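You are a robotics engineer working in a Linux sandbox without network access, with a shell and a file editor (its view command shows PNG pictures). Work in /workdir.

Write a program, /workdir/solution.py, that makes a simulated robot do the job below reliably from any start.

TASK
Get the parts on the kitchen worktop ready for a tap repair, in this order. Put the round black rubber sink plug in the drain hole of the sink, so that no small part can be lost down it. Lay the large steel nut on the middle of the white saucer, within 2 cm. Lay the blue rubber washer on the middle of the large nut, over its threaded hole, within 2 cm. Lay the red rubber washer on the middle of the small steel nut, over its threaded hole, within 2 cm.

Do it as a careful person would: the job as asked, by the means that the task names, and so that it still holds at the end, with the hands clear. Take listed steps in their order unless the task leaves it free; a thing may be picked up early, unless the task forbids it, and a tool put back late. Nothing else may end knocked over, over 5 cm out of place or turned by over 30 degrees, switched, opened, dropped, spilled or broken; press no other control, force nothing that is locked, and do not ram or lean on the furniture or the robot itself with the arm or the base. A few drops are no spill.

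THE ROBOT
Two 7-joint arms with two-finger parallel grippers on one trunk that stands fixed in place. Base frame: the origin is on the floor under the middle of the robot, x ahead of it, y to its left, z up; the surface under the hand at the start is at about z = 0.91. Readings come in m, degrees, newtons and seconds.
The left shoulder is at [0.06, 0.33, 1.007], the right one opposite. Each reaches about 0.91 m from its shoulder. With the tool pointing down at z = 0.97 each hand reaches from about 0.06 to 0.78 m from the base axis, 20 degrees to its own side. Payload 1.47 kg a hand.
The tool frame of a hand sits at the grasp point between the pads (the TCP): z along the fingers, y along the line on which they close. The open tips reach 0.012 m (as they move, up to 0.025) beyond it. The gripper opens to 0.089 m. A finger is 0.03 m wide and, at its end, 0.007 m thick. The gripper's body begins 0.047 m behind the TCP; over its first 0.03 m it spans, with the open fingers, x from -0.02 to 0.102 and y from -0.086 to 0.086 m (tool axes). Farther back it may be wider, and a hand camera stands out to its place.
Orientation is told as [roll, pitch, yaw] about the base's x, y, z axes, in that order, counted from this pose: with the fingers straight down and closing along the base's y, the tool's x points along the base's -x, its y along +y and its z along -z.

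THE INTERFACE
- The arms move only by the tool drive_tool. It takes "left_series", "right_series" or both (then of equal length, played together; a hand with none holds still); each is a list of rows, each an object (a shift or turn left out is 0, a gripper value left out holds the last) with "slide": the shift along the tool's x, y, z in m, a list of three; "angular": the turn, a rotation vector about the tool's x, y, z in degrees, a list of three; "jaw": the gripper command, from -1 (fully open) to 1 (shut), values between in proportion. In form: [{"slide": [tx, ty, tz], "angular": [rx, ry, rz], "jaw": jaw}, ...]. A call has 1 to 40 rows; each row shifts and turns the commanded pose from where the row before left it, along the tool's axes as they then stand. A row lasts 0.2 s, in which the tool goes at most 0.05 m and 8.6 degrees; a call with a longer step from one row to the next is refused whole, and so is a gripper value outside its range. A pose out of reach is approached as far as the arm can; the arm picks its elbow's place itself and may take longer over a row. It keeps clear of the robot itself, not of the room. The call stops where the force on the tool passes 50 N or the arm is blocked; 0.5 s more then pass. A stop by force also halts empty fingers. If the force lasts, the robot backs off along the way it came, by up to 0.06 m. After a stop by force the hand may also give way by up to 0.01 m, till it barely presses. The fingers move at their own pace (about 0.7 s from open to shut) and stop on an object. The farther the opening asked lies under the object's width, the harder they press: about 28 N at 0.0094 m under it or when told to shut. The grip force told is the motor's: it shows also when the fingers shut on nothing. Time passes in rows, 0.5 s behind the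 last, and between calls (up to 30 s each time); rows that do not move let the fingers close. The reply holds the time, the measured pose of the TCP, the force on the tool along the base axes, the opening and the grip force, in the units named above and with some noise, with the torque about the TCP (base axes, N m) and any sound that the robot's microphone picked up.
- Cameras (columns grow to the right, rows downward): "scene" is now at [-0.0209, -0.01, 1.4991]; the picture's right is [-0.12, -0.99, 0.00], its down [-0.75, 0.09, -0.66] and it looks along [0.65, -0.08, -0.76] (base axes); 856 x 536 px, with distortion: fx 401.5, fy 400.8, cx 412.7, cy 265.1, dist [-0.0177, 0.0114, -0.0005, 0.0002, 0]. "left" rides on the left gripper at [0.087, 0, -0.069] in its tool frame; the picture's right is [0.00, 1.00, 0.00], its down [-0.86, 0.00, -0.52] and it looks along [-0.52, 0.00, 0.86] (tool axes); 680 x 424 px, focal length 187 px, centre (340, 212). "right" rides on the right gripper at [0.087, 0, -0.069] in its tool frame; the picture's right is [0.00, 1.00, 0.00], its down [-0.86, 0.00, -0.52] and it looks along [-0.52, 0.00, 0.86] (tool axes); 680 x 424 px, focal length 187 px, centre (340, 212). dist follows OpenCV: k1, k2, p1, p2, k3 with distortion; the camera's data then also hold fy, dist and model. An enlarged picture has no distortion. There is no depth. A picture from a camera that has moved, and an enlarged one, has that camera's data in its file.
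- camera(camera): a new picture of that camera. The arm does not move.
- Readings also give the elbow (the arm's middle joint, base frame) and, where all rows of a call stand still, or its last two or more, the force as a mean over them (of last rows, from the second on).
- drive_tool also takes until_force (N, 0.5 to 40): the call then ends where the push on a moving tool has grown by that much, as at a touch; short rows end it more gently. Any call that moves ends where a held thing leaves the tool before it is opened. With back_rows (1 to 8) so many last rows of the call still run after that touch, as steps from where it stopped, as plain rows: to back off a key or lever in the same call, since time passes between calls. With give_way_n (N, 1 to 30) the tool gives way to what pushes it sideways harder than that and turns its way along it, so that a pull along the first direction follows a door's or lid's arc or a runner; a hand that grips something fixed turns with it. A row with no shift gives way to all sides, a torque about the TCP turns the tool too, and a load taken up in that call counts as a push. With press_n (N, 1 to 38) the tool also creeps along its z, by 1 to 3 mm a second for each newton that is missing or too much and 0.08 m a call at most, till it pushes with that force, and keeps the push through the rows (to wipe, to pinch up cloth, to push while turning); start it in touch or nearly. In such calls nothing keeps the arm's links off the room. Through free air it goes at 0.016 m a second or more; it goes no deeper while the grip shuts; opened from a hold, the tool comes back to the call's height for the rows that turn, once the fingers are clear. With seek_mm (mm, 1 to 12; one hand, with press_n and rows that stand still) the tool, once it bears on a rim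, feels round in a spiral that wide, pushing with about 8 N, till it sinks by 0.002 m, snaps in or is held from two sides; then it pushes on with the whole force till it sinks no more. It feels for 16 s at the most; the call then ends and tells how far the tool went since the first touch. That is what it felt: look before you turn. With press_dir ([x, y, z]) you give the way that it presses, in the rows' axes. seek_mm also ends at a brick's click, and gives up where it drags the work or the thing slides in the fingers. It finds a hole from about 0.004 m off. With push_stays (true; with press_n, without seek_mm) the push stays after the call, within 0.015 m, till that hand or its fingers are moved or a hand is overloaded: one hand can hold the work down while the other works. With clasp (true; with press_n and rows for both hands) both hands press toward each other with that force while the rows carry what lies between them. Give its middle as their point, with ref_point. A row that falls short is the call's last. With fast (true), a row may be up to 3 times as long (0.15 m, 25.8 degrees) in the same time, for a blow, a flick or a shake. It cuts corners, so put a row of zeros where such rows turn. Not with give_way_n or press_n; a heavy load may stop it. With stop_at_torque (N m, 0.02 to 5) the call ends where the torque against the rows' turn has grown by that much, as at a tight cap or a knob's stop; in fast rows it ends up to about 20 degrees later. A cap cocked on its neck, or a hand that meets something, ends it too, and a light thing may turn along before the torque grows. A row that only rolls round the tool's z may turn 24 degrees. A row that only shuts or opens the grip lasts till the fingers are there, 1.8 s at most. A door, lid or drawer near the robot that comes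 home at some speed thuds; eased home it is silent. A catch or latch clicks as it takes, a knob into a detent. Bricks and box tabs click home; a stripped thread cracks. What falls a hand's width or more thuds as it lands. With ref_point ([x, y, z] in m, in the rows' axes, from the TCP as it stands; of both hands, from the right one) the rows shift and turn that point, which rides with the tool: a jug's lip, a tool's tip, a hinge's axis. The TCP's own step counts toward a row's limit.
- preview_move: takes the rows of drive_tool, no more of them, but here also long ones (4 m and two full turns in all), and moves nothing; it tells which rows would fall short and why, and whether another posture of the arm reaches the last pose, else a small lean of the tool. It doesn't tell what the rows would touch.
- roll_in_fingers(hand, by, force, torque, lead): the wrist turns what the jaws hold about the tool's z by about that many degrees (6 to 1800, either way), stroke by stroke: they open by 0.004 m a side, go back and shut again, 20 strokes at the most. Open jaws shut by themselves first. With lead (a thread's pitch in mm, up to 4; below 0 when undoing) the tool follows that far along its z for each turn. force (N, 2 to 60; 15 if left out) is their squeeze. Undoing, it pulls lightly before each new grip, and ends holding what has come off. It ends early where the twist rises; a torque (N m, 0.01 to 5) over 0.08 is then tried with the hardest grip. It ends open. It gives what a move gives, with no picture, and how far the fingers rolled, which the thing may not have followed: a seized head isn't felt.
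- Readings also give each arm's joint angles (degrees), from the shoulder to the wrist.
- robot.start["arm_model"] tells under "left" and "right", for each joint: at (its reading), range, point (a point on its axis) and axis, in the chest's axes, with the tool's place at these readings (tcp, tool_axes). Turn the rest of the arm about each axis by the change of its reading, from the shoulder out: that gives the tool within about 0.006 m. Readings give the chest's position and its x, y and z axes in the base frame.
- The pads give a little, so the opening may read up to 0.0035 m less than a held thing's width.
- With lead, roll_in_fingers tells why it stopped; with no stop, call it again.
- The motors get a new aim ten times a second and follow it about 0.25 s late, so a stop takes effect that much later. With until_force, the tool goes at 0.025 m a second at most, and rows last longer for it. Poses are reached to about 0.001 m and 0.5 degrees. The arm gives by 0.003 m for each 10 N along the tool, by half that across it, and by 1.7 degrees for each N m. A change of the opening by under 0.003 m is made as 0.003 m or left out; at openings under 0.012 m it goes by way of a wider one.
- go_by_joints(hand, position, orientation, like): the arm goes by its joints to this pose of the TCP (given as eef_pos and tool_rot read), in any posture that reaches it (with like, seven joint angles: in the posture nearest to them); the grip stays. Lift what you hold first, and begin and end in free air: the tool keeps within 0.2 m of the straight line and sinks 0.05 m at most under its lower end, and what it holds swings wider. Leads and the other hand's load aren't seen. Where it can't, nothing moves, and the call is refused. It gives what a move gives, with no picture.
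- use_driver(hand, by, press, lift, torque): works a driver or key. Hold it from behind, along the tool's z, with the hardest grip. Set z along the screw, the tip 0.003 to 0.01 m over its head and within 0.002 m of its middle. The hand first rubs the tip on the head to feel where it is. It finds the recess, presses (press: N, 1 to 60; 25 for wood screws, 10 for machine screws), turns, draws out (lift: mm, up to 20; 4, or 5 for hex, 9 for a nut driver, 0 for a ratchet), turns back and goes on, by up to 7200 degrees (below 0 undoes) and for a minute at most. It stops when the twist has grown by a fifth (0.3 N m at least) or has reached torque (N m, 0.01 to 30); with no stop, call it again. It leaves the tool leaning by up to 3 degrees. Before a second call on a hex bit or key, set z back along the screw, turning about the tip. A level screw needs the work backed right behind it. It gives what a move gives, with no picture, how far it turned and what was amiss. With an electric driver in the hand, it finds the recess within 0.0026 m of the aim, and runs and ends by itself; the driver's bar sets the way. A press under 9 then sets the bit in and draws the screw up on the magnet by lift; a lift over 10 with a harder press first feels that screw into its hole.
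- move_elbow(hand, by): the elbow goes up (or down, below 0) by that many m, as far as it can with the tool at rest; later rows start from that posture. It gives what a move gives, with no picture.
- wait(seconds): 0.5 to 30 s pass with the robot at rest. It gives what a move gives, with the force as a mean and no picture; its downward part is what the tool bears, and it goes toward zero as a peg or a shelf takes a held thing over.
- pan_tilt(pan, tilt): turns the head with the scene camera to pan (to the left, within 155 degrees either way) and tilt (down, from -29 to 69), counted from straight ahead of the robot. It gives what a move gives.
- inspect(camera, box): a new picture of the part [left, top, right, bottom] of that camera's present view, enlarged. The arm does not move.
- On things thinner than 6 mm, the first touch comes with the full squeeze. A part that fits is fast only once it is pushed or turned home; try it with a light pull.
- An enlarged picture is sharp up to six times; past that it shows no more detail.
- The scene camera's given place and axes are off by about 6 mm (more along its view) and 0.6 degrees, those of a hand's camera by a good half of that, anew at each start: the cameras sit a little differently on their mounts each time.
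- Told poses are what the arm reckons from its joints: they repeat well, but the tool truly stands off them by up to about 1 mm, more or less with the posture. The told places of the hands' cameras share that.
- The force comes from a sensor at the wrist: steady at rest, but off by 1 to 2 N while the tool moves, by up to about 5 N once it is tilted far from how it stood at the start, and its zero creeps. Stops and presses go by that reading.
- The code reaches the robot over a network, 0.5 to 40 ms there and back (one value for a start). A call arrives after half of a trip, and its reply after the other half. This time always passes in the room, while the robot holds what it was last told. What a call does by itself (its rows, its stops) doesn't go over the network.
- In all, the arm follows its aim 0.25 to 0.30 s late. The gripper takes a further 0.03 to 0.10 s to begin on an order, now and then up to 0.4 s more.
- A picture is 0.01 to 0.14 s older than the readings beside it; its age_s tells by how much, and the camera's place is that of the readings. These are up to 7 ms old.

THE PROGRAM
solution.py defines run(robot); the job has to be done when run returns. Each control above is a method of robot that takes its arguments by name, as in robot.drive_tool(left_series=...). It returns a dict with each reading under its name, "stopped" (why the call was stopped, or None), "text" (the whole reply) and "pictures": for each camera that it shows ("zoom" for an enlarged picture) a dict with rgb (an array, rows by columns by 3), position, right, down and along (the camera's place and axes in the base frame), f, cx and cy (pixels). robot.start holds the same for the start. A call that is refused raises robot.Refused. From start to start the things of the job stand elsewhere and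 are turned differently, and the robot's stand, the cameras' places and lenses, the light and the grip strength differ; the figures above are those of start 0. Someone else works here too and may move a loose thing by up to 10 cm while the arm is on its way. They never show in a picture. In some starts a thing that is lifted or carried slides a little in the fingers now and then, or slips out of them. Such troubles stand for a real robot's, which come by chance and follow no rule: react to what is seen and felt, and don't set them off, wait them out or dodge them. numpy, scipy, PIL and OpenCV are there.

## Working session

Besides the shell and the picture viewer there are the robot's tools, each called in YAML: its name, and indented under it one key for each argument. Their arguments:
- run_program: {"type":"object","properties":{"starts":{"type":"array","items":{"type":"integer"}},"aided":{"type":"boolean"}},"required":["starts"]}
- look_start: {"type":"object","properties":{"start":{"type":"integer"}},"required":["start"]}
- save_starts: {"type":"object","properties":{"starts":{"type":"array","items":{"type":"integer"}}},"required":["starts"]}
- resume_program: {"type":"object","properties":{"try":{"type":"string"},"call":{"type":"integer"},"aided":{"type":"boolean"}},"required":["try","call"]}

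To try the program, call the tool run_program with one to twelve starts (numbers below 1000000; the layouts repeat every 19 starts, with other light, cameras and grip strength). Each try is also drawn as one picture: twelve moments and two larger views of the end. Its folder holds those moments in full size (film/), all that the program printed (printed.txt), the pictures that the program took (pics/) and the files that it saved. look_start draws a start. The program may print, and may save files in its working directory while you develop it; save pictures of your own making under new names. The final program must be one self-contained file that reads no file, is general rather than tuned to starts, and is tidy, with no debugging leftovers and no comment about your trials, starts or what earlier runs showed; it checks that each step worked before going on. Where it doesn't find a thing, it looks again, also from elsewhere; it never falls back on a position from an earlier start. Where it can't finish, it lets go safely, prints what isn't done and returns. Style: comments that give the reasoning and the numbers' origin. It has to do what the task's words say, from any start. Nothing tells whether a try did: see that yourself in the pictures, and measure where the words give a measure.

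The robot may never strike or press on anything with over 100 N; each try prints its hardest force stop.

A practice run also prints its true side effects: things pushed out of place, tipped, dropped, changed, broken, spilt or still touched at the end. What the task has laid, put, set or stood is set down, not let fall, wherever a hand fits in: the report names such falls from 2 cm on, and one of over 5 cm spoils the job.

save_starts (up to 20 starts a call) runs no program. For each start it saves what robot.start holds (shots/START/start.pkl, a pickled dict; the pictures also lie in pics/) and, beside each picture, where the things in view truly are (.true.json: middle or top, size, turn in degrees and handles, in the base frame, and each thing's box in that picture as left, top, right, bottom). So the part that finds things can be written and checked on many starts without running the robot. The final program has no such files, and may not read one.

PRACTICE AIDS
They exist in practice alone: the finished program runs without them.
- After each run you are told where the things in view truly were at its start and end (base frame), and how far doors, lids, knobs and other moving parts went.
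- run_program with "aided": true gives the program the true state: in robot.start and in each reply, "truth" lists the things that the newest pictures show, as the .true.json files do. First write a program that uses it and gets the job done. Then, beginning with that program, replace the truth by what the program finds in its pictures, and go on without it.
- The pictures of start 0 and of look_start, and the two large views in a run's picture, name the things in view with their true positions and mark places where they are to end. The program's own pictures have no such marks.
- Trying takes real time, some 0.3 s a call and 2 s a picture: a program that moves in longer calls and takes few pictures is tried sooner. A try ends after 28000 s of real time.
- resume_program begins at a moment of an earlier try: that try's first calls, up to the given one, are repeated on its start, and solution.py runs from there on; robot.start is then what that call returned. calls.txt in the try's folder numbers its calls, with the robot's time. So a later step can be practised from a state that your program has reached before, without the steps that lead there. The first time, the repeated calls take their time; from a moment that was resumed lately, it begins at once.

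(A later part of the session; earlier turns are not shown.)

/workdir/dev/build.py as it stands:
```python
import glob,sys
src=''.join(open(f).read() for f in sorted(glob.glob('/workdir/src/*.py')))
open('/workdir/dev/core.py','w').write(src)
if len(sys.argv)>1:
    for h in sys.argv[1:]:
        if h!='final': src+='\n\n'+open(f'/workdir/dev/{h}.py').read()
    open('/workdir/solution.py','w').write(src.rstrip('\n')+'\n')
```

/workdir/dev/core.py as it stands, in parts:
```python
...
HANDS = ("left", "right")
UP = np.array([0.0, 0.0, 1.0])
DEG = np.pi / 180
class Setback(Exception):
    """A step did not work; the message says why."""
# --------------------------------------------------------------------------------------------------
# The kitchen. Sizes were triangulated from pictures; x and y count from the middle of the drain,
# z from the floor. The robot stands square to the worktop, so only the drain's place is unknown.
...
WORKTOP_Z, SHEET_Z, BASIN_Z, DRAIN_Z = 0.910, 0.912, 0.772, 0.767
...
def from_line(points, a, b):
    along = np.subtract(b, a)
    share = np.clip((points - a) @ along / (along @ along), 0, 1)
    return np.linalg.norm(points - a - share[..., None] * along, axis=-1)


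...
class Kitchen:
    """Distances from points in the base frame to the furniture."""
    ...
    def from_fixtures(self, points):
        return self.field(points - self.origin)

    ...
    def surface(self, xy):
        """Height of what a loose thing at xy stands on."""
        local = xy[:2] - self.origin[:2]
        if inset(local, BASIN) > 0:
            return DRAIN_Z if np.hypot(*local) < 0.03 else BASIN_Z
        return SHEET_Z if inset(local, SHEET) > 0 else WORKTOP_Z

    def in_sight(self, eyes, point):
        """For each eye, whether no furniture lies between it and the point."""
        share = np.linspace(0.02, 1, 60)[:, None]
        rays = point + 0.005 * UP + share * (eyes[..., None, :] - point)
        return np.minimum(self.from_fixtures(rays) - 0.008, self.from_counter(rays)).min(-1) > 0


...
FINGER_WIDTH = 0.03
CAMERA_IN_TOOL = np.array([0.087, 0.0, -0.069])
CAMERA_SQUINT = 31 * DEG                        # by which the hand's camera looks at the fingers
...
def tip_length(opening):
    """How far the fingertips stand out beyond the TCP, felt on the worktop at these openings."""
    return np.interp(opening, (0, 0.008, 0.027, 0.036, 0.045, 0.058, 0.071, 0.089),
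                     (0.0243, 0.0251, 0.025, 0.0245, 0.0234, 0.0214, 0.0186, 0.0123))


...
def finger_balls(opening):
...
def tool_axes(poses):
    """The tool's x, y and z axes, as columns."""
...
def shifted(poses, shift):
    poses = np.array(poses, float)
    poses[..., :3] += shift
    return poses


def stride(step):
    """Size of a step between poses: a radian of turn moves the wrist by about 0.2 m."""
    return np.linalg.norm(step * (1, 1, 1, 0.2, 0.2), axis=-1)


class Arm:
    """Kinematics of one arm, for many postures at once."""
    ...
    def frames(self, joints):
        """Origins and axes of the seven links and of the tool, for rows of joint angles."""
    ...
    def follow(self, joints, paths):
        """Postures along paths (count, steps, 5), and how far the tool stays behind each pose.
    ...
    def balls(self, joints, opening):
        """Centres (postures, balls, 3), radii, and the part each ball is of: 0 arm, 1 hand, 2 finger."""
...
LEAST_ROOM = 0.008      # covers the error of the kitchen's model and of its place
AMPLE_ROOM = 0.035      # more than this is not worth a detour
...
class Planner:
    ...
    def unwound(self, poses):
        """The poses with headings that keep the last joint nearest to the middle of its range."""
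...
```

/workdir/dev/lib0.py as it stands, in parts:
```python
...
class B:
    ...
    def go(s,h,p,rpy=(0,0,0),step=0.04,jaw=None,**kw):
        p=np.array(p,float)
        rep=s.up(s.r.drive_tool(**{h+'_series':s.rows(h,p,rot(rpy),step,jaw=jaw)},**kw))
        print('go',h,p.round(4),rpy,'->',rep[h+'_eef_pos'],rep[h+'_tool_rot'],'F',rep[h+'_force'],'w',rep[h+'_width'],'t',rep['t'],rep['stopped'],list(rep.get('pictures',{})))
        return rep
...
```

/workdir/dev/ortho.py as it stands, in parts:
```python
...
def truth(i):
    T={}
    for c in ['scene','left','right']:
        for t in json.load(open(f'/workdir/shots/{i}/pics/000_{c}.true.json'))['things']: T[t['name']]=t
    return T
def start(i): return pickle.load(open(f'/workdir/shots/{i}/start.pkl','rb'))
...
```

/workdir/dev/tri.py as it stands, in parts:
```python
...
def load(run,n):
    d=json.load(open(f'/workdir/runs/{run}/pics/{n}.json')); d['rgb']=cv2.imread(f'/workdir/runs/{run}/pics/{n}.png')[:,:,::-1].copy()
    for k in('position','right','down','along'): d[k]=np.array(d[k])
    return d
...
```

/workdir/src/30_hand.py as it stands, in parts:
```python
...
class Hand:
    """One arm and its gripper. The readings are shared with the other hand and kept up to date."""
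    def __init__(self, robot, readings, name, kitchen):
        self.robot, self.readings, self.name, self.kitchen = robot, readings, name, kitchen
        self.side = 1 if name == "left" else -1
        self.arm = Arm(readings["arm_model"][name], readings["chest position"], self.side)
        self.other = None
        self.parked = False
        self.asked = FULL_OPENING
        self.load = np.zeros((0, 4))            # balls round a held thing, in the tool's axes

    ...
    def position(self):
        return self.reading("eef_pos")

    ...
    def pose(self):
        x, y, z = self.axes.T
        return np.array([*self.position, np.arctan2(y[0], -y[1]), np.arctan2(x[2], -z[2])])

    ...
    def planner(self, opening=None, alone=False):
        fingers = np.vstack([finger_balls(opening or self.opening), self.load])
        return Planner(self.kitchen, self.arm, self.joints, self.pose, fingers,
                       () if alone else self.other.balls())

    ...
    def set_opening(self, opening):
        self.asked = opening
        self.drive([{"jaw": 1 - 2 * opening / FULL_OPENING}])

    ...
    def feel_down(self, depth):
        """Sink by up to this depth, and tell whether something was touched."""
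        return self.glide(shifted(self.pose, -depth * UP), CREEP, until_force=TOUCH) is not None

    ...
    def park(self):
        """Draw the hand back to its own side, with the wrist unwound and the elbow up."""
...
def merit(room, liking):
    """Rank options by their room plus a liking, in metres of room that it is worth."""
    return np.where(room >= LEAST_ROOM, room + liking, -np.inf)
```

```bash
cd /workdir; cat > src/40_things.py <<'E'
# --------------------------------------------------------------------------------------------------
# The loose things and how they are held. Sizes were measured in enlarged pictures.
# --------------------------------------------------------------------------------------------------

@dataclass(frozen=True)
class Grasp:
    width: float        # of the part between the fingers
    squeeze: float      # how much narrower the opening is asked: about 11 N on rubber, 28 N on steel
    ledge: float        # height of what the open fingertips come down on
    gap: float          # by which the shut fingertips stay above that
    slant: float        # by how much the edge of a tilted fingertip may rise where it holds
    tilts: tuple        # degrees


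@dataclass(frozen=True)
class Kind:
    name: str
    radius: float
    height: float
    seat: float = 0.0   # height at which a thing laid on it rests
    sides: int = 0      # 0 if it is round
    grasp: Grasp = None


@dataclass
class Sighting:
    foot: np.ndarray    # the middle of its underside
    turn: float = 0.0   # heading that a flat of a nut faces


# The plug is taken by its knob, which allows the steep tilts that get under and behind the tap.
PLUG = Kind("sink plug", 0.027, 0.026, grasp=Grasp(0.015, 0.009, 0.005, 0.002, 0.008, tuple(range(-20, 61, 10))))
LARGE_NUT = Kind("large nut", 0.0145, 0.013, 0.013, 6, Grasp(0.025, 0.009, 0, 0.003, 0.004, (0, 10, 20, 30)))
BLUE_WASHER = Kind("blue washer", 0.0175, 0.003, grasp=Grasp(0.035, 0.004, 0, 0.0003, 0.0015, (0, 8, 16)))
RED_WASHER = Kind("red washer", 0.012, 0.003, grasp=Grasp(0.0235, 0.004, 0, 0.0003, 0.0015, (0, 8, 16)))
SMALL_NUT = Kind("small nut", 0.009, 0.008, 0.008, 6)
SAUCER = Kind("saucer", 0.06, 0.018, 0.0045)
KEY_TAG = Kind("key tag", 0.016, 0.003)         # not part of the job, but fingers must miss it
DRAIN = Kind("drain", 0.04, 0.0)

LOOSE = (PLUG, SAUCER, LARGE_NUT, SMALL_NUT, BLUE_WASHER, RED_WASHER, KEY_TAG)
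STEPS = ((PLUG, DRAIN), (LARGE_NUT, SAUCER), (BLUE_WASHER, LARGE_NUT), (RED_WASHER, SMALL_NUT))

PLAY = 0.016            # the open fingers leave 0.008 a side, twice the hand camera's error
FEEL = 0.008            # the last stretch, which is made straight down and by touch
HOVER = 0.034           # from here the hand's camera has the thing in the middle of its picture


def foot_in_tool(kind, tilt):
    """Where the foot of a well-held thing is, in the tool's axes.

    A tilted fingertip has one corner lowest; the thing has to be near enough to that corner
    for the pad to reach down its side.
    """
    grasp, lean = kind.grasp, abs(tilt)
    rise = max(np.tan(lean), 1e-6)
    from_corner = (min(FINGER_WIDTH * np.cos(lean), grasp.slant / rise) - grasp.slant * rise) / 2
    way = 1 if tilt >= 0 else -1
    corner = np.array([-way * FINGER_WIDTH / 2, 0, tip_length(grasp.width)])
    return corner + np.array([way * from_corner, 0, -grasp.ledge - grasp.gap]) @ tool_axes(np.array([0, 0, 0, 0, tilt]))


def approaches(foot, headings, tilt, held):
    """For each heading: the pose to hover at, halfway, where feeling begins, and with the thing at foot."""
    poses = np.array([[*foot, heading, tilt] for heading in headings])
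    axes = tool_axes(poses)
    poses[:, :3] -= axes @ held
    near = shifted(poses, FEEL * UP)
    # Back out along the fingers, but rise enough to travel even when they lie nearly flat.
    hover = shifted(near, HOVER * (UP - np.sin(tilt) * np.cross(axes[..., 1], -UP)))
    return np.stack([hover, (hover + near) / 2, near, poses], 1)


def finger_room(poses, opening, neighbours):
    """Room between the fingertips and (kind, sighting) pairs; those are seen closely, so it counts triple."""
    axes = tool_axes(poses)
    tips = poses[:, :3] + tip_length(opening) * axes[..., 2]
    room = np.full(len(poses), AMPLE_ROOM)
    for kind, sighting in neighbours:
        offset = (sighting.foot - tips) * (1, 1, 0)
        across = np.abs((offset * axes[..., 1]).sum(1))
        along = np.sqrt(np.maximum((offset ** 2).sum(1) - across ** 2, 0))
        distance = np.hypot(np.maximum(along - FINGER_WIDTH / 2, 0), np.maximum(across - opening / 2 - 0.008, 0))
        room = np.minimum(room, LEAST_ROOM + 3 * (distance - kind.radius))
    return room


E
cat > src/50_vision.py <<'E'
def project(picture, points):
    """Columns and rows at which a picture shows points; far outside for those behind the camera."""
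    offset = points - np.array(picture["position"])
    depth = np.maximum(offset @ picture["along"], 1e-6)
    x, y = np.clip(offset @ picture["right"] / depth, -9, 9), np.clip(offset @ picture["down"] / depth, -9, 9)
    k1, k2, p1, p2, k3 = picture.get("dist", np.zeros(5))
    r2 = np.minimum(x * x + y * y, 4)
    radial = 1 + r2 * (k1 + r2 * (k2 + r2 * k3))
    x, y = (x * radial + 2 * p1 * x * y + p2 * (r2 + 2 * x * x),
            y * radial + 2 * p2 * x * y + p1 * (r2 + 2 * y * y))
    return picture["cx"] + picture["f"] * x, picture["cy"] + picture.get("fy", picture["f"]) * y


E
cat > src/60_job.py <<'E'
# --------------------------------------------------------------------------------------------------
# The job
# --------------------------------------------------------------------------------------------------

PATCHES = (             # patches of 0.3 m that cover the counter, the likeliest first; from the drain
    (-0.13, -0.65), (-0.13, -0.92), (0.07, -0.37), (0.2, -0.25), (0.14, -0.68),
    (0.2, -0.44), (-0.15, -0.35), (0.0, 0.0), (-0.13, -1.15),
)
PATCH_REACH = 0.17
FREE_SPOTS = [(x, y) for x in (-0.14, -0.06) for y in (-0.26, -0.34, -0.42, -0.58, -0.66, -0.74, -0.82)]
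ATTEMPTS = 6            # for one step


class Job:
    def __init__(self, robot):
        self.robot = robot
        self.readings = dict(robot.start)
        self.known = {}         # kind: its latest sighting
        self.lost = {}          # kind: where it was last
        self.mistaken = []      # (kind, foot) that a close look did not bear out
        self.done = []
        self.hands = []
        self.held = None        # (hand, kind, tilt) while something is in the fingers

    # Seeing ---------------------------------------------------------------------------------------

    def take(self, camera):
        return self.robot.camera(camera=camera)["pictures"][camera]

    def enlarge(self, camera, view, point, reach):
        """An enlarged picture of what lies within reach of the point in the camera's present view."""
        rows, columns = self.robot.start["pictures"][camera]["rgb"].shape[:2]
        u, v = project(view, point + reach * np.array([(1, 0, 0), (-1, 0, 0), (0, 1, 0), (0, -1, 0), (0, 0, 0)]))
        share = np.clip(max(np.ptp(u) / columns, np.ptp(v) / rows), 1 / 6, 1)
        left = np.clip((u.min() + u.max() - share * columns) / 2, 0, (1 - share) * columns)
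        top = np.clip((v.min() + v.max() - share * rows) / 2, 0, (1 - share) * rows)
        box = [int(edge) for edge in (left, top, left + share * columns, top + share * rows)]
        return self.robot.inspect(camera=camera, box=box)["pictures"]["zoom"]

    def hand_view(self, hand, point, reach):
        first = self.robot.start["pictures"][hand.name]
        x, y, z = hand.axes.T
        cos, sin = np.cos(CAMERA_SQUINT), np.sin(CAMERA_SQUINT)
        view = {**first, "position": hand.position + hand.axes @ CAMERA_IN_TOOL,
                "right": y, "down": -cos * x - sin * z, "along": cos * z - sin * x}
        return self.enlarge(hand.name, view, point, reach)

    def turn_head(self, point):
        x, y, z = point - self.robot.start["pictures"]["scene"]["position"]
        self.robot.pan_tilt(pan=float(np.arctan2(y, x) / DEG), tilt=float(min(np.arctan2(-z, np.hypot(x, y)) / DEG, 69)))
        return self.take("scene")

    def head_view(self, point, reach):
        """An enlarged picture from the head, which turns only if the point is far off its axis."""
        offset = point - self.scene["position"]
        if offset @ self.scene["along"] < np.cos(20 * DEG) * np.linalg.norm(offset):
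            self.scene = self.turn_head(point)
        return self.enlarge("scene", self.scene, point, reach)

    def view_from_above(self, point, reach, swing=0.0):
        """Take a hand to where its camera has the point in sight, swung round it from straight behind."""
        poses = np.array([[*point, heading * DEG, tilt * DEG] for heading in range(0, 360, 20)
                          for tilt in (0, 20, 40, 55)] * 2)
        axes = tool_axes(poses)
        # The line of sight passes 20 degrees above the fingers, through the free half of the picture.
        sight = axes @ (-np.sin(10 * DEG), 0, np.cos(10 * DEG))
        eyes = point - np.repeat((0.3, 0.22), len(poses) // 2)[:, None] * sight
        poses[:, :3] = eyes - axes @ CAMERA_IN_TOOL
        rim = [point + 0.025 * np.array(side) for side in ((1, 0, 0), (-1, 0, 0), (0, 1, 0), (0, -1, 0))]
        clear = np.mean([self.kitchen.in_sight(eyes, place) for place in rim], axis=0)
        merits = []
        for hand in self.hands:
            x, y, _ = point - hand.arm.shoulder
            liking = 0.05 * clear + 0.008 * np.cos(poses[:, 3] - np.arctan2(y, x) - swing) - 0.005 * poses[:, 4]
            merits.append(merit(hand.planner(alone=True).rate(poses[:, None]), liking - 0.02 * np.hypot(x, y)))
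        hand, merits = max(zip(self.hands, merits), key=lambda pair: pair[1].max())
        hand.other.park()
        hand.travel(poses[:, None], merits)
        return self.hand_view(hand, point, reach)

    def on_surface(self, xy):
        return np.array([*xy[:2], self.kitchen.surface(xy)])

    def support(self, kind, xy):
        """Height at which a thing at xy rests: on the counter, or on the saucer or a nut there."""
        height = self.kitchen.surface(xy)
        for other, sighting in self.known.items():
            if other.seat and other is not kind and kind.grasp:
                if np.linalg.norm(sighting.foot[:2] - xy[:2]) < 0.75 * other.radius:
                    height = max(height, sighting.foot[2] + other.seat)
        return height

    def sight(self, picture, kind, around, reach):
        """Look for a resting thing in a picture, and look again at the height it turns out to have."""
        sighting = spot(picture, kind, around, reach)
        if sighting is not None:
            height = self.support(kind, sighting.foot)
            if abs(height - around[2]) > 0.001:
                ray = sighting.foot - picture["position"]
                sighting = spot(picture, kind, sighting.foot + ray * (height - around[2]) / ray[2], 0.012)
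        return sighting

    def scan(self, picture, around, reach, kinds):
        """Note those of these things that a picture from afar shows."""
        body = np.vstack([hand.balls() for hand in self.hands])
        for kind in kinds:
            sighting = self.sight(picture, kind, around, reach)
            if sighting is None or any(k is kind and np.linalg.norm(foot - sighting.foot) < 0.02
                                       for k, foot in self.mistaken):
                continue
            eye = np.array(picture["position"])
            behind = from_line(body[:, :3], eye + 0.04 * picture["along"], sighting.foot) < body[:, 3]
            if not behind.any():
                self.known[kind] = sighting

    def views(self, places, reach):
        """Pictures of these places, from the head first and then from the hands, from several sides."""
        for place in places:
            yield self.head_view(place, reach), place
        for swing in (0, 70, -70):
            for place in places:
                try:
                    yield self.view_from_above(place, reach, swing * DEG), place
                except Setback:
                    continue
            self.mistaken.clear()

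    def find(self, kind):
        """The thing's sighting; if there is none, it is searched for, first round where it was last."""
        if kind not in self.known:
            places = [self.on_surface(self.kitchen.origin[:2] + patch) for patch in PATCHES]
            if kind in self.lost:
                last = self.on_surface(self.lost[kind])
                places = [last] + sorted(places, key=lambda place: np.linalg.norm(place - last))
            elif kind is PLUG:
                places.sort(key=lambda place: self.kitchen.surface(place) != SHEET_Z)
            for picture, place in self.views(places, PATCH_REACH):
                self.scan(picture, place, PATCH_REACH, [k for k in LOOSE if k not in self.known and k not in self.carried()])
                if kind in self.known:
                    break
            else:
                raise Setback(f"the {kind.name} was not found")
        return self.known[kind]

    def carried(self):
        return [self.held[1]] if self.held else []

    def forget(self, kind, place=None):
        sighting = self.known.pop(kind, None)
        if place is not None or sighting is not None:
            self.lost[kind] = sighting.foot if place is None else place

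    def look_closely(self, hand, kind):
        """Renew the sightings of a thing under the hand and of its neighbours; return the picture."""
        around = self.known[kind].foot
        picture = self.hand_view(hand, around, max(0.05, kind.radius + 0.02))
        sighting = self.sight(picture, kind, around, 0.03)
        if sighting is None:
            sighting = self.sight(self.take(hand.name), kind, around, 0.13)
        if sighting is None:
            if kind is not DRAIN:
                self.mistaken.append((kind, around))
                self.forget(kind)
            raise Setback(f"the {kind.name} is not where it was seen")
        self.known[kind] = sighting
        laid = [thing for thing, _ in self.done] + self.carried()
        self.scan(picture, self.on_surface(around), 0.06, [k for k in LOOSE if k is not kind and k not in laid])
        return picture

    # Handling -------------------------------------------------------------------------------------

    def rate(self, hand, kind, foot, options):
        """Room of approaches to a place, with the furniture and with the things that lie beside it."""
        opening = kind.grasp.width + PLAY
        neighbours = [(other, sighting) for other, sighting in self.known.items() if other is not kind
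                      and sighting.foot[2] + other.height > foot[2] - 0.002
                      and np.linalg.norm(sighting.foot[:2] - foot[:2]) > 0.75 * other.radius]
        return np.minimum(hand.planner(opening, alone=True).rate(options),
                          np.maximum(finger_room(options[:, -1], opening, neighbours), LEAST_ROOM))

    @staticmethod
    def ease(hand, options):
        """Liking for headings that keep the wrist unwound and the hand as it is."""
        x, y, _ = options[0, 0, :3] - hand.arm.shoulder
        headings = options[:, 0, 3]
        return 0.002 * np.cos(headings - np.arctan2(y, x)) + 0.001 * np.cos((headings - hand.pose[3] + np.pi) % (2 * np.pi) / 2 - np.pi / 2) ** 20

    def choose_grasp(self, kind, seat):
        """The hand, its approaches and their merits; a grasp that also fits at the seat is preferred."""
        thing = self.known[kind]
        around = np.arange(0, 360, 10) * DEG
        headings = thing.turn + np.arange(30, 360, 60) * DEG if kind.sides else around
        tilts = np.array(kind.grasp.tilts) * DEG
        picks = np.concatenate([approaches(thing.foot, headings, t, foot_in_tool(kind, t)) for t in tilts])
        puts = np.concatenate([approaches(seat, around, t, foot_in_tool(kind, t)) for t in tilts])
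        choices = []
        for hand in self.hands:
            pick_room = self.rate(hand, kind, thing.foot, picks)
            put_room = self.rate(hand, kind, seat, puts).reshape(len(tilts), -1).max(1).repeat(len(headings))
            # A grasp that does not fit at the seat costs a stop on the way and a second grasp.
            cost = np.where(put_room >= LEAST_ROOM, 0.5 * (AMPLE_ROOM - put_room), 0.016)
            lean = (0.006 if kind is PLUG else 0.08) * np.abs(picks[:, 0, 4])
            near = 0.002 * (np.linalg.norm(hand.position - thing.foot) < 0.12)
            choices.append((hand, picks, merit(pick_room, self.ease(hand, picks) + near - cost - lean)))
        return max(choices, key=lambda choice: choice[2].max())

    def pick(self, kind, seat):
        grasp = kind.grasp
        self.find(kind)
        option = None
        for _ in range(5):
            hand, options, merits = self.choose_grasp(kind, seat)
            best = hand.planner().unwound(options[merits.argmax()])
            if option is not None and merits.max() > -np.inf and stride(best[0] - hand.planner().unwound(hand.pose)) < 0.005:
                option = best
                break
            hand.other.park()
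            if abs(hand.opening - grasp.width - PLAY) > 0.003:
                hand.set_opening(grasp.width + PLAY)
            option = hand.travel(options, merits)
            self.look_closely(hand, kind)
        else:
            raise Setback(f"the hand could not be lined up with the {kind.name}")
        hover, _, near, grip = option
        hand.go(near)
        # The fingertips go out as they shut, so they touch down open and are then raised by that.
        outreach = (tip_length(grasp.width) - tip_length(hand.opening)) * np.cos(grip[4])
        touched = hand.feel_down(FEEL + grasp.gap + outreach + 0.012)
        grip[2], expected = hand.position[2] + grasp.gap + outreach, grip[2]
        if touched and grip[2] < expected + 0.006:
            hand.go(grip)
            hand.set_opening(grasp.width - grasp.squeeze)
            if hand.holding and abs(hand.opening - grasp.width) < 0.005:
                self.held = hand, kind, grip[4]
                self.forget(kind)
                ring = [(np.cos(a), np.sin(a), 0) for a in np.arange(8) * 45 * DEG]
                centres = foot_in_tool(kind, grip[4]) + ((kind.radius - 0.008) * np.array(ring) + 0.012 * UP) @ tool_axes(grip)
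                hand.load = np.column_stack([centres, np.full(8, 0.008)])
                hand.go(near)
                hand.go(hover)
                return
            hand.set_opening(grasp.width + PLAY)
        hand.go(near)
        hand.go(hover)
        raise Setback(f"the fingers missed the {kind.name}")

    def carry_to(self, seat, aside):
        """Bring the held thing over a seat; return the approach, or None if this grasp does not fit there."""
        hand, kind, tilt = self.held
        options = approaches(seat, np.arange(0, 360, 10) * DEG, tilt, foot_in_tool(kind, tilt))
        # Hovering a little short of the seat lets the camera see it past the held thing.
        options[:, 0, :2] -= aside * np.column_stack([np.cos(options[:, 0, 3]), np.sin(options[:, 0, 3])])
        merits = merit(self.rate(hand, kind, seat, options), self.ease(hand, options))
        return hand.travel(options, merits) if merits.max() > -np.inf else None

    def lower(self, seat, heading, held):
        """Set the held thing down on a seat by touch, let go, and rise to where the camera sees it."""
        hand, kind, tilt = self.held
        hover, halfway, near, down = approaches(seat, [heading], tilt, held)[0]
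        hand.go(halfway)
        hand.go(near)
        touched = hand.feel_down(FEEL + 0.005)
        if touched and hand.holding:
            hand.set_opening(kind.grasp.width + 0.012)
            self.known[kind] = Sighting(seat, heading + 90 * DEG)
        if not hand.holding:
            self.let_go()
        hand.go(near)
        hand.go(hover)
        if not touched:
            raise Setback(f"the {kind.name} met nothing where it was to be set down")

    def let_go(self):
        hand, kind, _ = self.held
        self.held, hand.load = None, hand.load[:0]
        if kind not in self.known:
            self.forget(kind, hand.position)

    def set_aside(self, toward):
        """Put the held thing on the free spot nearest to a point, where it is easy to take again."""
        hand, kind, tilt = self.held
        spots = [self.on_surface(self.kitchen.origin[:2] + spot) for spot in FREE_SPOTS]
        for seat in sorted(spots, key=lambda spot: np.linalg.norm(spot - toward)):
            if all(np.linalg.norm(seat - s.foot) > k.radius + 0.05 for k, s in self.known.items()):
                option = self.carry_to(seat, 0)
                if option is not None:
                    return self.lower(seat, option[0, 3], foot_in_tool(kind, tilt))
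        raise Setback(f"there is no free spot for the {kind.name}")

    def seat(self, target):
        return self.find(target).foot + target.seat * UP

    def lay(self, kind, target):
        """Try one step. It may end with the thing set aside for a better grasp."""
        self.pick(kind, self.seat(target))
        hand, _, tilt = self.held
        for _ in range(4):
            seat = self.seat(target)
            option = self.carry_to(seat, 0.022)
            if option is None:
                return self.set_aside(seat)
            picture = self.look_closely(hand, target)
            if np.linalg.norm(self.seat(target) - seat) < 0.008:
                break
        else:
            raise Setback(f"the hand could not be lined up with the {target.name}")
        # Seen in one picture, the held thing and its seat share the camera's error.
        held = foot_in_tool(kind, tilt)
        sighting = spot(picture, kind, hand.position + hand.axes @ held, 0.015)
        if sighting is not None:
            held = (sighting.foot - hand.position) @ hand.axes
        seat = self.seat(target)
        self.lower(seat, option[0, 3], held)
        self.look_closely(hand, kind)
        off = np.linalg.norm(self.known[kind].foot[:2] - seat[:2])
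        if off > min(0.008, 0.7 * target.radius):
            raise Setback(f"the {kind.name} lies {off:.3f} m off the middle of the {target.name}")
        self.done.append((kind, target))
        print(f"The {kind.name} is on the {target.name}, {off:.3f} m from its middle.")

    def recover(self):
        """After a setback: set down what is still held, or note that it fell."""
        if self.held and self.held[0].holding:
            try:
                self.set_aside(self.held[0].position)
            except Setback as why:
                print(f"Setback: {why}.")
        if self.held and not self.held[0].holding:
            self.let_go()

    def begin(self):
        self.scene = self.robot.start["pictures"]["scene"]
        self.kitchen = Kitchen(self.locate_sink())
        self.known[DRAIN] = Sighting(self.kitchen.origin + DRAIN_Z * UP)
        self.hands = left, right = [Hand(self.robot, self.readings, name, self.kitchen) for name in HANDS]
        left.other, right.other = right, left
        for hand in sorted(self.hands, key=lambda hand: hand.side * hand.position[1]):
            hand.park()

    def work(self):
        self.begin()
        for step in STEPS:
            for _ in range(ATTEMPTS):
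                try:
                    self.lay(*step)
                except Setback as why:
                    print(f"Setback: {why}.")
                    self.recover()
                if step in self.done:
                    break
            else:
                break
        for hand in self.hands:
            hand.park()


def run(robot):
    job = Job(robot)
    job.work()
    for kind, target in STEPS:
        if (kind, target) not in job.done:
            print(f"Not done: the {kind.name} is not on the {target.name}.")
E
cat > dev/mock.py <<'E'
"kinematic stand-in for the robot, with truth perception"
import sys,time; sys.path.insert(0,'/workdir/dev')
import core, ortho
from core import *
NAMES={'sink plug':'sink plug','large nut':'m sixteen nut','small nut':'m ten nut','blue washer':'trap washer','red washer':'hose washer','saucer':'saucer','key tag':'key tag'}
class Mock:
    class Refused(Exception): pass
    def __init__(s,i,move=None):
        s.start=ortho.start(i); T=ortho.truth(i); s.o=np.array(T['sink outlet']['top'])
        if len([n for n in NAMES.values() if n in T])<7:
            import json,glob
            T={**json.load(open('/workdir/dev/extra.json')).get(str(i),{}),**T}
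        s.K=Kitchen(s.o[:2]); s.things={}
        for k in LOOSE:
            t=T.get(NAMES[k.name])
            if t is None: print('no truth',k.name); continue
            p=np.array(t['centre']); p[2]=s.K.surface(p); s.things[k]=Sighting(p,t['yaw']*DEG)
        s.things[DRAIN]=Sighting(s.o)
        s.st={k:v for k,v in s.start.items() if k!='pictures'}; s.arm={h:Arm(s.start['arm_model'][h],np.array(s.start['chest position']),sd) for h,sd in(('left',1),('right',-1))}
        s.hold=None; s.calls=0; s.pics=0; s.t=0; s.minroom=1; s.trace=[]
    def axes(s,h): return Rotation.from_euler('xyz',s.st[h+'_tool_rot'],degrees=True).as_matrix()@TOOL_AT_REST
    def drive_tool(s,until_force=None,**k):
        (key,rows),=k.items(); h=key[:-7]; s.calls+=1; assert len(rows)<=40
        p=np.array(s.st[h+'_eef_pos'],float);R=s.axes(h);q=np.radians(s.st[h+'_joint angles']);A=s.arm[h];stop=None;w=s.st[h+'_width']
        for r in rows:
            if 'jaw' in r:
                w=(1-r['jaw'])/2*0.089
                if s.hold and s.hold[0]==h and w>s.hold[1].grasp.width: s.hold=None
                for kd,t in s.things.items():
                    d=(t.foot-p)@R
                    if kd.grasp and np.linalg.norm(d-[0,0,0.025])<0.022 and w<kd.grasp.width and not s.hold and abs(d[1])<0.008 and not any(np.linalg.norm(u.foot-t.foot-kd.seat*UP)<0.004 for kk,u in s.things.items() if kk is not kd and kd.seat):
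                        w=kd.grasp.width;s.hold=(h,kd,d)
                continue
            sl=np.array(r['slide']);an=np.array(r['angular']);assert np.linalg.norm(sl)<=0.05 and np.linalg.norm(an)<=8.6
            s.t+=max(0.2,np.linalg.norm(sl)/0.025 if until_force else 0)
            p=p+R@sl;R=R@Rotation.from_rotvec(an,degrees=True).as_matrix()
            if until_force==TOUCH:
                if s.hold and s.hold[0]==h:
                    f=p+R@s.hold[2];z=s.K.surface(f)
                    for kd,t in s.things.items():
                        if kd is not s.hold[1] and kd.seat and np.linalg.norm(t.foot[:2]-f[:2])<kd.radius: z=max(z,t.foot[2]+kd.seat)
                else:
                    f=p+R[:,2]*tip_length(w)-abs(R[2,0])*0.015*UP;z=s.K.surface(f)
                    if np.linalg.norm(s.things[PLUG].foot[:2]-f[:2])<0.025: z+=0.005
                if f[2]<z: p[2]+=z-f[2];stop='touch'
            x,y,z=R.T;pose=np.array([*p,np.arctan2(y[0],-y[1]),np.arctan2(x[2],-z[2])])
            qq,m=A.follow(q,np.array([[pose,pose]]));q=qq[0,-1]
            c,rad,parts=A.balls(q[None],finger_balls(w));d=(s.K.from_fixtures(c)-rad).min();s.minroom=min(s.minroom,d)
            s.trace.append((h,q,w))
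            assert m[0,-1]<0.005,m
            if s.hold and s.hold[0]==h: s.things[s.hold[1]].foot=p+R@s.hold[2]
            if stop: break
        s.t+=0.5
        s.st.update({h+'_eef_pos':p.tolist(),h+'_tool_rot':Rotation.from_matrix(R@TOOL_AT_REST).as_euler('xyz',degrees=True).tolist(),h+'_joint angles':np.degrees(q).tolist(),h+'_width':w,'stopped':stop})
        return dict(s.st)
    def move_elbow(s,hand,by):
        A=s.arm[hand];q=np.radians(s.st[hand+'_joint angles']);R=s.axes(hand);x,y,z=R.T;pose=np.array([*s.st[hand+'_eef_pos'],np.arctan2(y[0],-y[1]),np.arctan2(x[2],-z[2])])
        for _ in range(30):
            qs=A.follow(q+np.random.default_rng(_).normal(0,0.05,(12,7)),np.tile(pose,(12,2,1)))[0][:,-1];qs=np.vstack([q,qs])
            e=A.frames(qs)[0][:,3,2]-0.02*np.abs(qs-q).sum(1);q=qs[e.argmax()]
        s.st[hand+'_joint angles']=np.degrees(q).tolist();s.st['stopped']=None;return dict(s.st)
    def pan_tilt(s,**k): return {}
    def pic(s,c):
        s.pics+=1;p=dict(s.start['pictures'][c]);p['mock']=s
        if c!='scene': p['position']=np.array(s.st[c+'_eef_pos'])+s.axes(c)@CAMERA_IN_TOOL;p['along']=s.axes(c)@[-.52,0,.86]
        return p
    def camera(s,camera): return {'pictures':{camera:s.pic(camera)}}
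    def inspect(s,camera,box): return {'pictures':{'zoom':s.pic(camera)}}
def spot(pic,kind,around,reach):
    m=pic['mock'];t=m.things.get(kind)
    if t is None or np.abs(t.foot-around)[:2].max()>reach or abs(t.foot[2]-around[2])>0.03 or not m.K.in_sight(np.array(pic['position'])[None],t.foot+0.005*UP)[0]: return None
    return Sighting(np.array([*t.foot[:2],around[2]]),t.turn)
core.spot=spot
core.Job.locate_sink=lambda self:self.robot.o[:2]
_tr=Hand.travel
def travel(self,options,merits):
    t=time.time();o=_tr(self,options,merits)
    if VERB: print('   ',self.name,(o[0,:3]-self.kitchen.origin).round(3),np.degrees(o[0,3:]).round(),'merit',np.max(merits).round(4),'n',np.isfinite(merits).sum(),'q',np.degrees(self.joints).round(),f'{time.time()-t:.1f}s')
    return o
Hand.travel=travel
VERB=True
if __name__=='__main__':
    VERB='v' in sys.argv
    for i in [int(a) for a in sys.argv[1:] if a!='v']:
        m=Mock(i);t=time.time();print('== start',i,'plug',(m.things[PLUG].foot-m.o).round(3))
        try: run(m)
        except Setback as e: print('ABORT',e)
        print('   calls',m.calls,'pics',m.pics,'robot t',round(m.t),'cpu',round(time.time()-t),'min room',round(m.minroom,4))
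E
echo '{}' > dev/extra.json; python3 dev/build.py; OMP_NUM_THREADS=1 python3 dev/mock.py v 0 14
```

```text
== start 0 plug [ 0.039 -0.305  0.145]
    left [-0.185  0.065  1.1  ] [40.  0.] merit 0.034 n 15 q [  7. -38.  -8. 128.  -5.  90.  40.] 0.1s
    right [-0.305 -0.815  1.02 ] [360.   0.] merit 0.041 n 78 q [ -8. -55. -28. 145. -22.  87. -24.] 0.1s
Setback: no clear way for the left hand.
Setback: no clear way for the left hand.
Setback: no clear way for the left hand.
Setback: no clear way for the left hand.
Setback: no clear way for the left hand.
Setback: no clear way for the left hand.
    left [-0.245  0.065  1.02 ] [40.  0.] merit 0.0342 n 18 q [  5. -54.  -8. 149.  -7.  85.  41.] 0.0s
Not done: the sink plug is not on the drain.
Not done: the large nut is not on the saucer.
Not done: the blue washer is not on the large nut.
Not done: the red washer is not on the small nut.
   calls 5 pics 1 robot t 12 cpu 3 min room 0.0429
== start 14 plug [-0.014 -0.439  0.145]
    left [-0.305  0.095  1.1  ] [40.  0.] merit 0.0387 n 72 q [-24. -55.  -5. 136.  -4.  99.  12.] 0.1s
    right [-0.305 -0.865  1.02 ] [360.   0.] merit 0.041 n 78 q [-11. -54. -26. 145. -21.  86. -26.] 0.1s
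    left [-0.014 -0.439  0.986] [-40.   0.] merit 0.037 n 171 q [ 15.  36.  43.  72. -24.  80.  16.] 0.6s
    left [-0.019  0.011  0.841] [-30.   0.] merit 0.0376 n 36 q [-19.   7.  16. 132.  -3.  42. -31.] 0.6s
The sink plug is on the drain, 0.000 m from its middle.
    left [-0.245  0.175  1.02 ] [0. 0.] merit 0.0398 n 79 q [-36. -38.  -4. 141.  -2.  77. -39.] 0.4s
    right [-0.249 -0.678  0.98 ] [-23.   0.] merit 0.0105 n 7 q [-13. -56.   9. 156.   8.  80.  14.] 0.3s
    right [-0.016 -0.708  0.985] [-20.   0.] merit 0.0379 n 34 q [-18.  -4.  13. 119.   1.  65.  15.] 0.1s
The large nut is on the saucer, 0.000 m from its middle.
    right [-0.145 -0.605  0.977] [-10.   0.] merit 0.0378 n 104 q [ -9. -30.  18. 142.  10.  67.  13.] 0.0s
    right [-0.145 -0.605  0.977] [0. 0.] merit 0.0399 n 108 q [ -7. -30.  17. 142.   9.  67.   4.] 0.0s
    right [-0.017 -0.716  0.994] [0. 0.] merit 0.038 n 34 q [-15.  -5.   9. 118.   1.  67.  -6.] 0.0s
The blue washer is on the large nut, 0.000 m from its middle.
    right [-0.246 -0.641  0.977] [-30.   0.] merit 0.0343 n 79 q [-11. -56.  15. 156.  12.  79.  25.] 0.1s
    right [-0.022 -0.553  0.985] [-20.   0.] merit 0.0376 n 32 q [-15.  -3.  30. 117.   2.  66.  34.] 0.1s
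The red washer is on the small nut, 0.000 m from its middle.
    right [-0.305 -0.865  1.02 ] [0. 0.] merit 0.041 n 80 q [-29. -49. -14. 146. -11.  82. -38.] 0.1s
   calls 76 pics 16 robot t 117 cpu 6 min room 0.0346
```

```bash
cd /workdir; cat > dev/x.py <<'E'
import sys; sys.path.insert(0,'/workdir/dev')
import mock; from mock import *
mock.VERB=False
np.set_printoptions(linewidth=250)
for i in map(int,sys.argv[1:]):
    m=Mock(i);j=Job(m);j.begin();P=m.things[PLUG].foot
    print(i,(P-m.o).round(3))
    hs=np.arange(-180,180,10)*DEG
    for h in j.hands:
        pl=h.planner(0.031,alone=True);print(h.name,'    ',' '.join(f'{int(a/DEG):4d}' for a in hs))
        for t in range(-30,71,10):
            o=approaches(P,hs,t*DEG,foot_in_tool(PLUG,t*DEG));r=pl.rate(o)
            if r.max()>-0.01: print(f'{t:9d}',' '.join(f'{int(x*1000):4d}' if x>-0.03 else '   .' for x in r))
E
OMP_NUM_THREADS=1 python3 dev/x.py 0 18 11
```

```text
0 [ 0.039 -0.305  0.145]
left      -180 -170 -160 -150 -140 -130 -119 -110 -100  -90  -80  -70  -59  -50  -40  -29  -20  -10    0   10   20   29   40   50   59   70   80   90  100  110  119  130  140  150  160  170
      -30  -12  -14  -17  -19  -20  -21  -21  -22  -22    .    .    .    .    .    .    .    .    .    .    .    .  -26  -25  -27  -27  -25  -28  -17  -12   -7    0   -2    .   -5   -8  -10
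       60    .    .    .    .    .    .    .    .    .    .    .  -16    1    4    2    0    .   -5   -8  -10  -13  -14  -16  -18  -19    .    .    .    .    .    .    .    .    .    .    .
       70    .    .    .    .    .    .    .    .    .    .    .    .   -7    0  -24    0    .    .    .    0    0    0    0    0    0    .    .    .    .    .    .    .    .    .    .    .
right      -180 -170 -160 -150 -140 -130 -119 -110 -100  -90  -80  -70  -59  -50  -40  -29  -20  -10    0   10   20   29   40   50   59   70   80   90  100  110  119  130  140  150  160  170
      -30  -12  -14  -17  -19    .    .  -21  -22  -22  -22  -23  -23  -23  -24    .    .    .    .    .    .    .    .    .    .    .    .    .  -17  -12   -7    0   -2   -4   -5   -8  -10
       60    .    .    .    .    .    .    .    .    .    .    .  -16    1  -20    .    .    .    .    .  -10  -13  -14    .  -18  -19  -18  -17    .  -17  -19  -21  -27    .    .    .    .
       70    .    .    .    .    .    .    .    .    .    .    .    .   -4    .    .    .    .    .    .  -24    .   -8    .  -19    0    0    0    0    0   -7  -17  -26    .    .    .    .
18 [ 0.186 -0.305  0.145]
left      -180 -170 -160 -150 -140 -130 -119 -110 -100  -90  -80  -70  -59  -50  -40  -29  -20  -10    0   10   20   29   40   50   59   70   80   90  100  110  119  130  140  150  160  170
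      -30    .    .    .    .    .    .    .  -28  -25  -16   -7    .    .    .    .    .    .    .    .    .    .    .    .    .    .    .    .    .    .    .    .    .  -29    .    .    .
       30    .    .    .    .    .    .    .    .    .    .    .    .    .  -26  -29    .    .    .    .    .    .    .    .    .    .  -28  -25  -16   -7    .    .    .    .    .    .    .
       70    .    .    .    .    .    .    .    .    .    .    .    .    .    .    .    .    .    .    .    .    .    .    .  -29  -27  -18   -9  -14    .    .    .    .    .    .    .    .
right      -180 -170 -160 -150 -140 -130 -119 -110 -100  -90  -80  -70  -59  -50  -40  -29  -20  -10    0   10   20   29   40   50   59   70   80   90  100  110  119  130  140  150  160  170
11 [ 0.205 -0.341  0.145]
left      -180 -170 -160 -150 -140 -130 -119 -110 -100  -90  -80  -70  -59  -50  -40  -29  -20  -10    0   10   20   29   40   50   59   70   80   90  100  110  119  130  140  150  160  170
right      -180 -170 -160 -150 -140 -130 -119 -110 -100  -90  -80  -70  -59  -50  -40  -29  -20  -10    0   10   20   29   40   50   59   70   80   90  100  110  119  130  140  150  160  170
      -30    .    .  -28  -20  -14   -7   -2   -7    .    .    .    .    .    .    .    .    .    .    .    .    .    .    .    .    .    .    .    .    .    .    .    .    .    .    .    .
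      -20  -24  -22  -20  -21  -10   -7  -17    .    .    .    .    .    .    .    .    .    .    .    .    .    .    .    .    .    .    .    .    .    .    .    .    .    .    .    .  -27
       20    .    .    .    .    .    .    .    .    .    .    .    .    .    .    .    .    .    .  -24  -22  -20  -14  -10   -7   -6    .    .    .    .    .    .    .    .    .    .    .
       30    .    .    .    .    .    .    .    .    .    .    .    .    .    .    .    .    .    .    .    .  -28  -18  -14   -7   -2   -7    .    .    .    .    .    .    .    .    .    .
       40    .    .    .    .    .    .    .    .    .    .    .    .    .    .    .    .    .    .    .    .  -28  -23  -15   -7   -4  -10  -22    .    .    .    .    .    .    .    .    .
       50    .    .    .    .    .    .    .    .    .    .    .    .    .    .    .    .    .    .    .    .    .  -23  -14   -6   -1  -14  -19    .    .    .    .    .    .    .    .    .
       60    .    .    .    .    .    .    .    .    .    .    .    .    .    .    .    .    .    .    .    .    .  -23  -15   -4    1   -8  -17  -25    .    .    .    .    .    .    .    .
       70    .    .    .    .    .    .    .    .    .    .    .    .    .    .    .    .    .    .    .    .    .  -22  -14   -3    0   -7  -14  -24    .    .    .    .    .    .    .    .
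```

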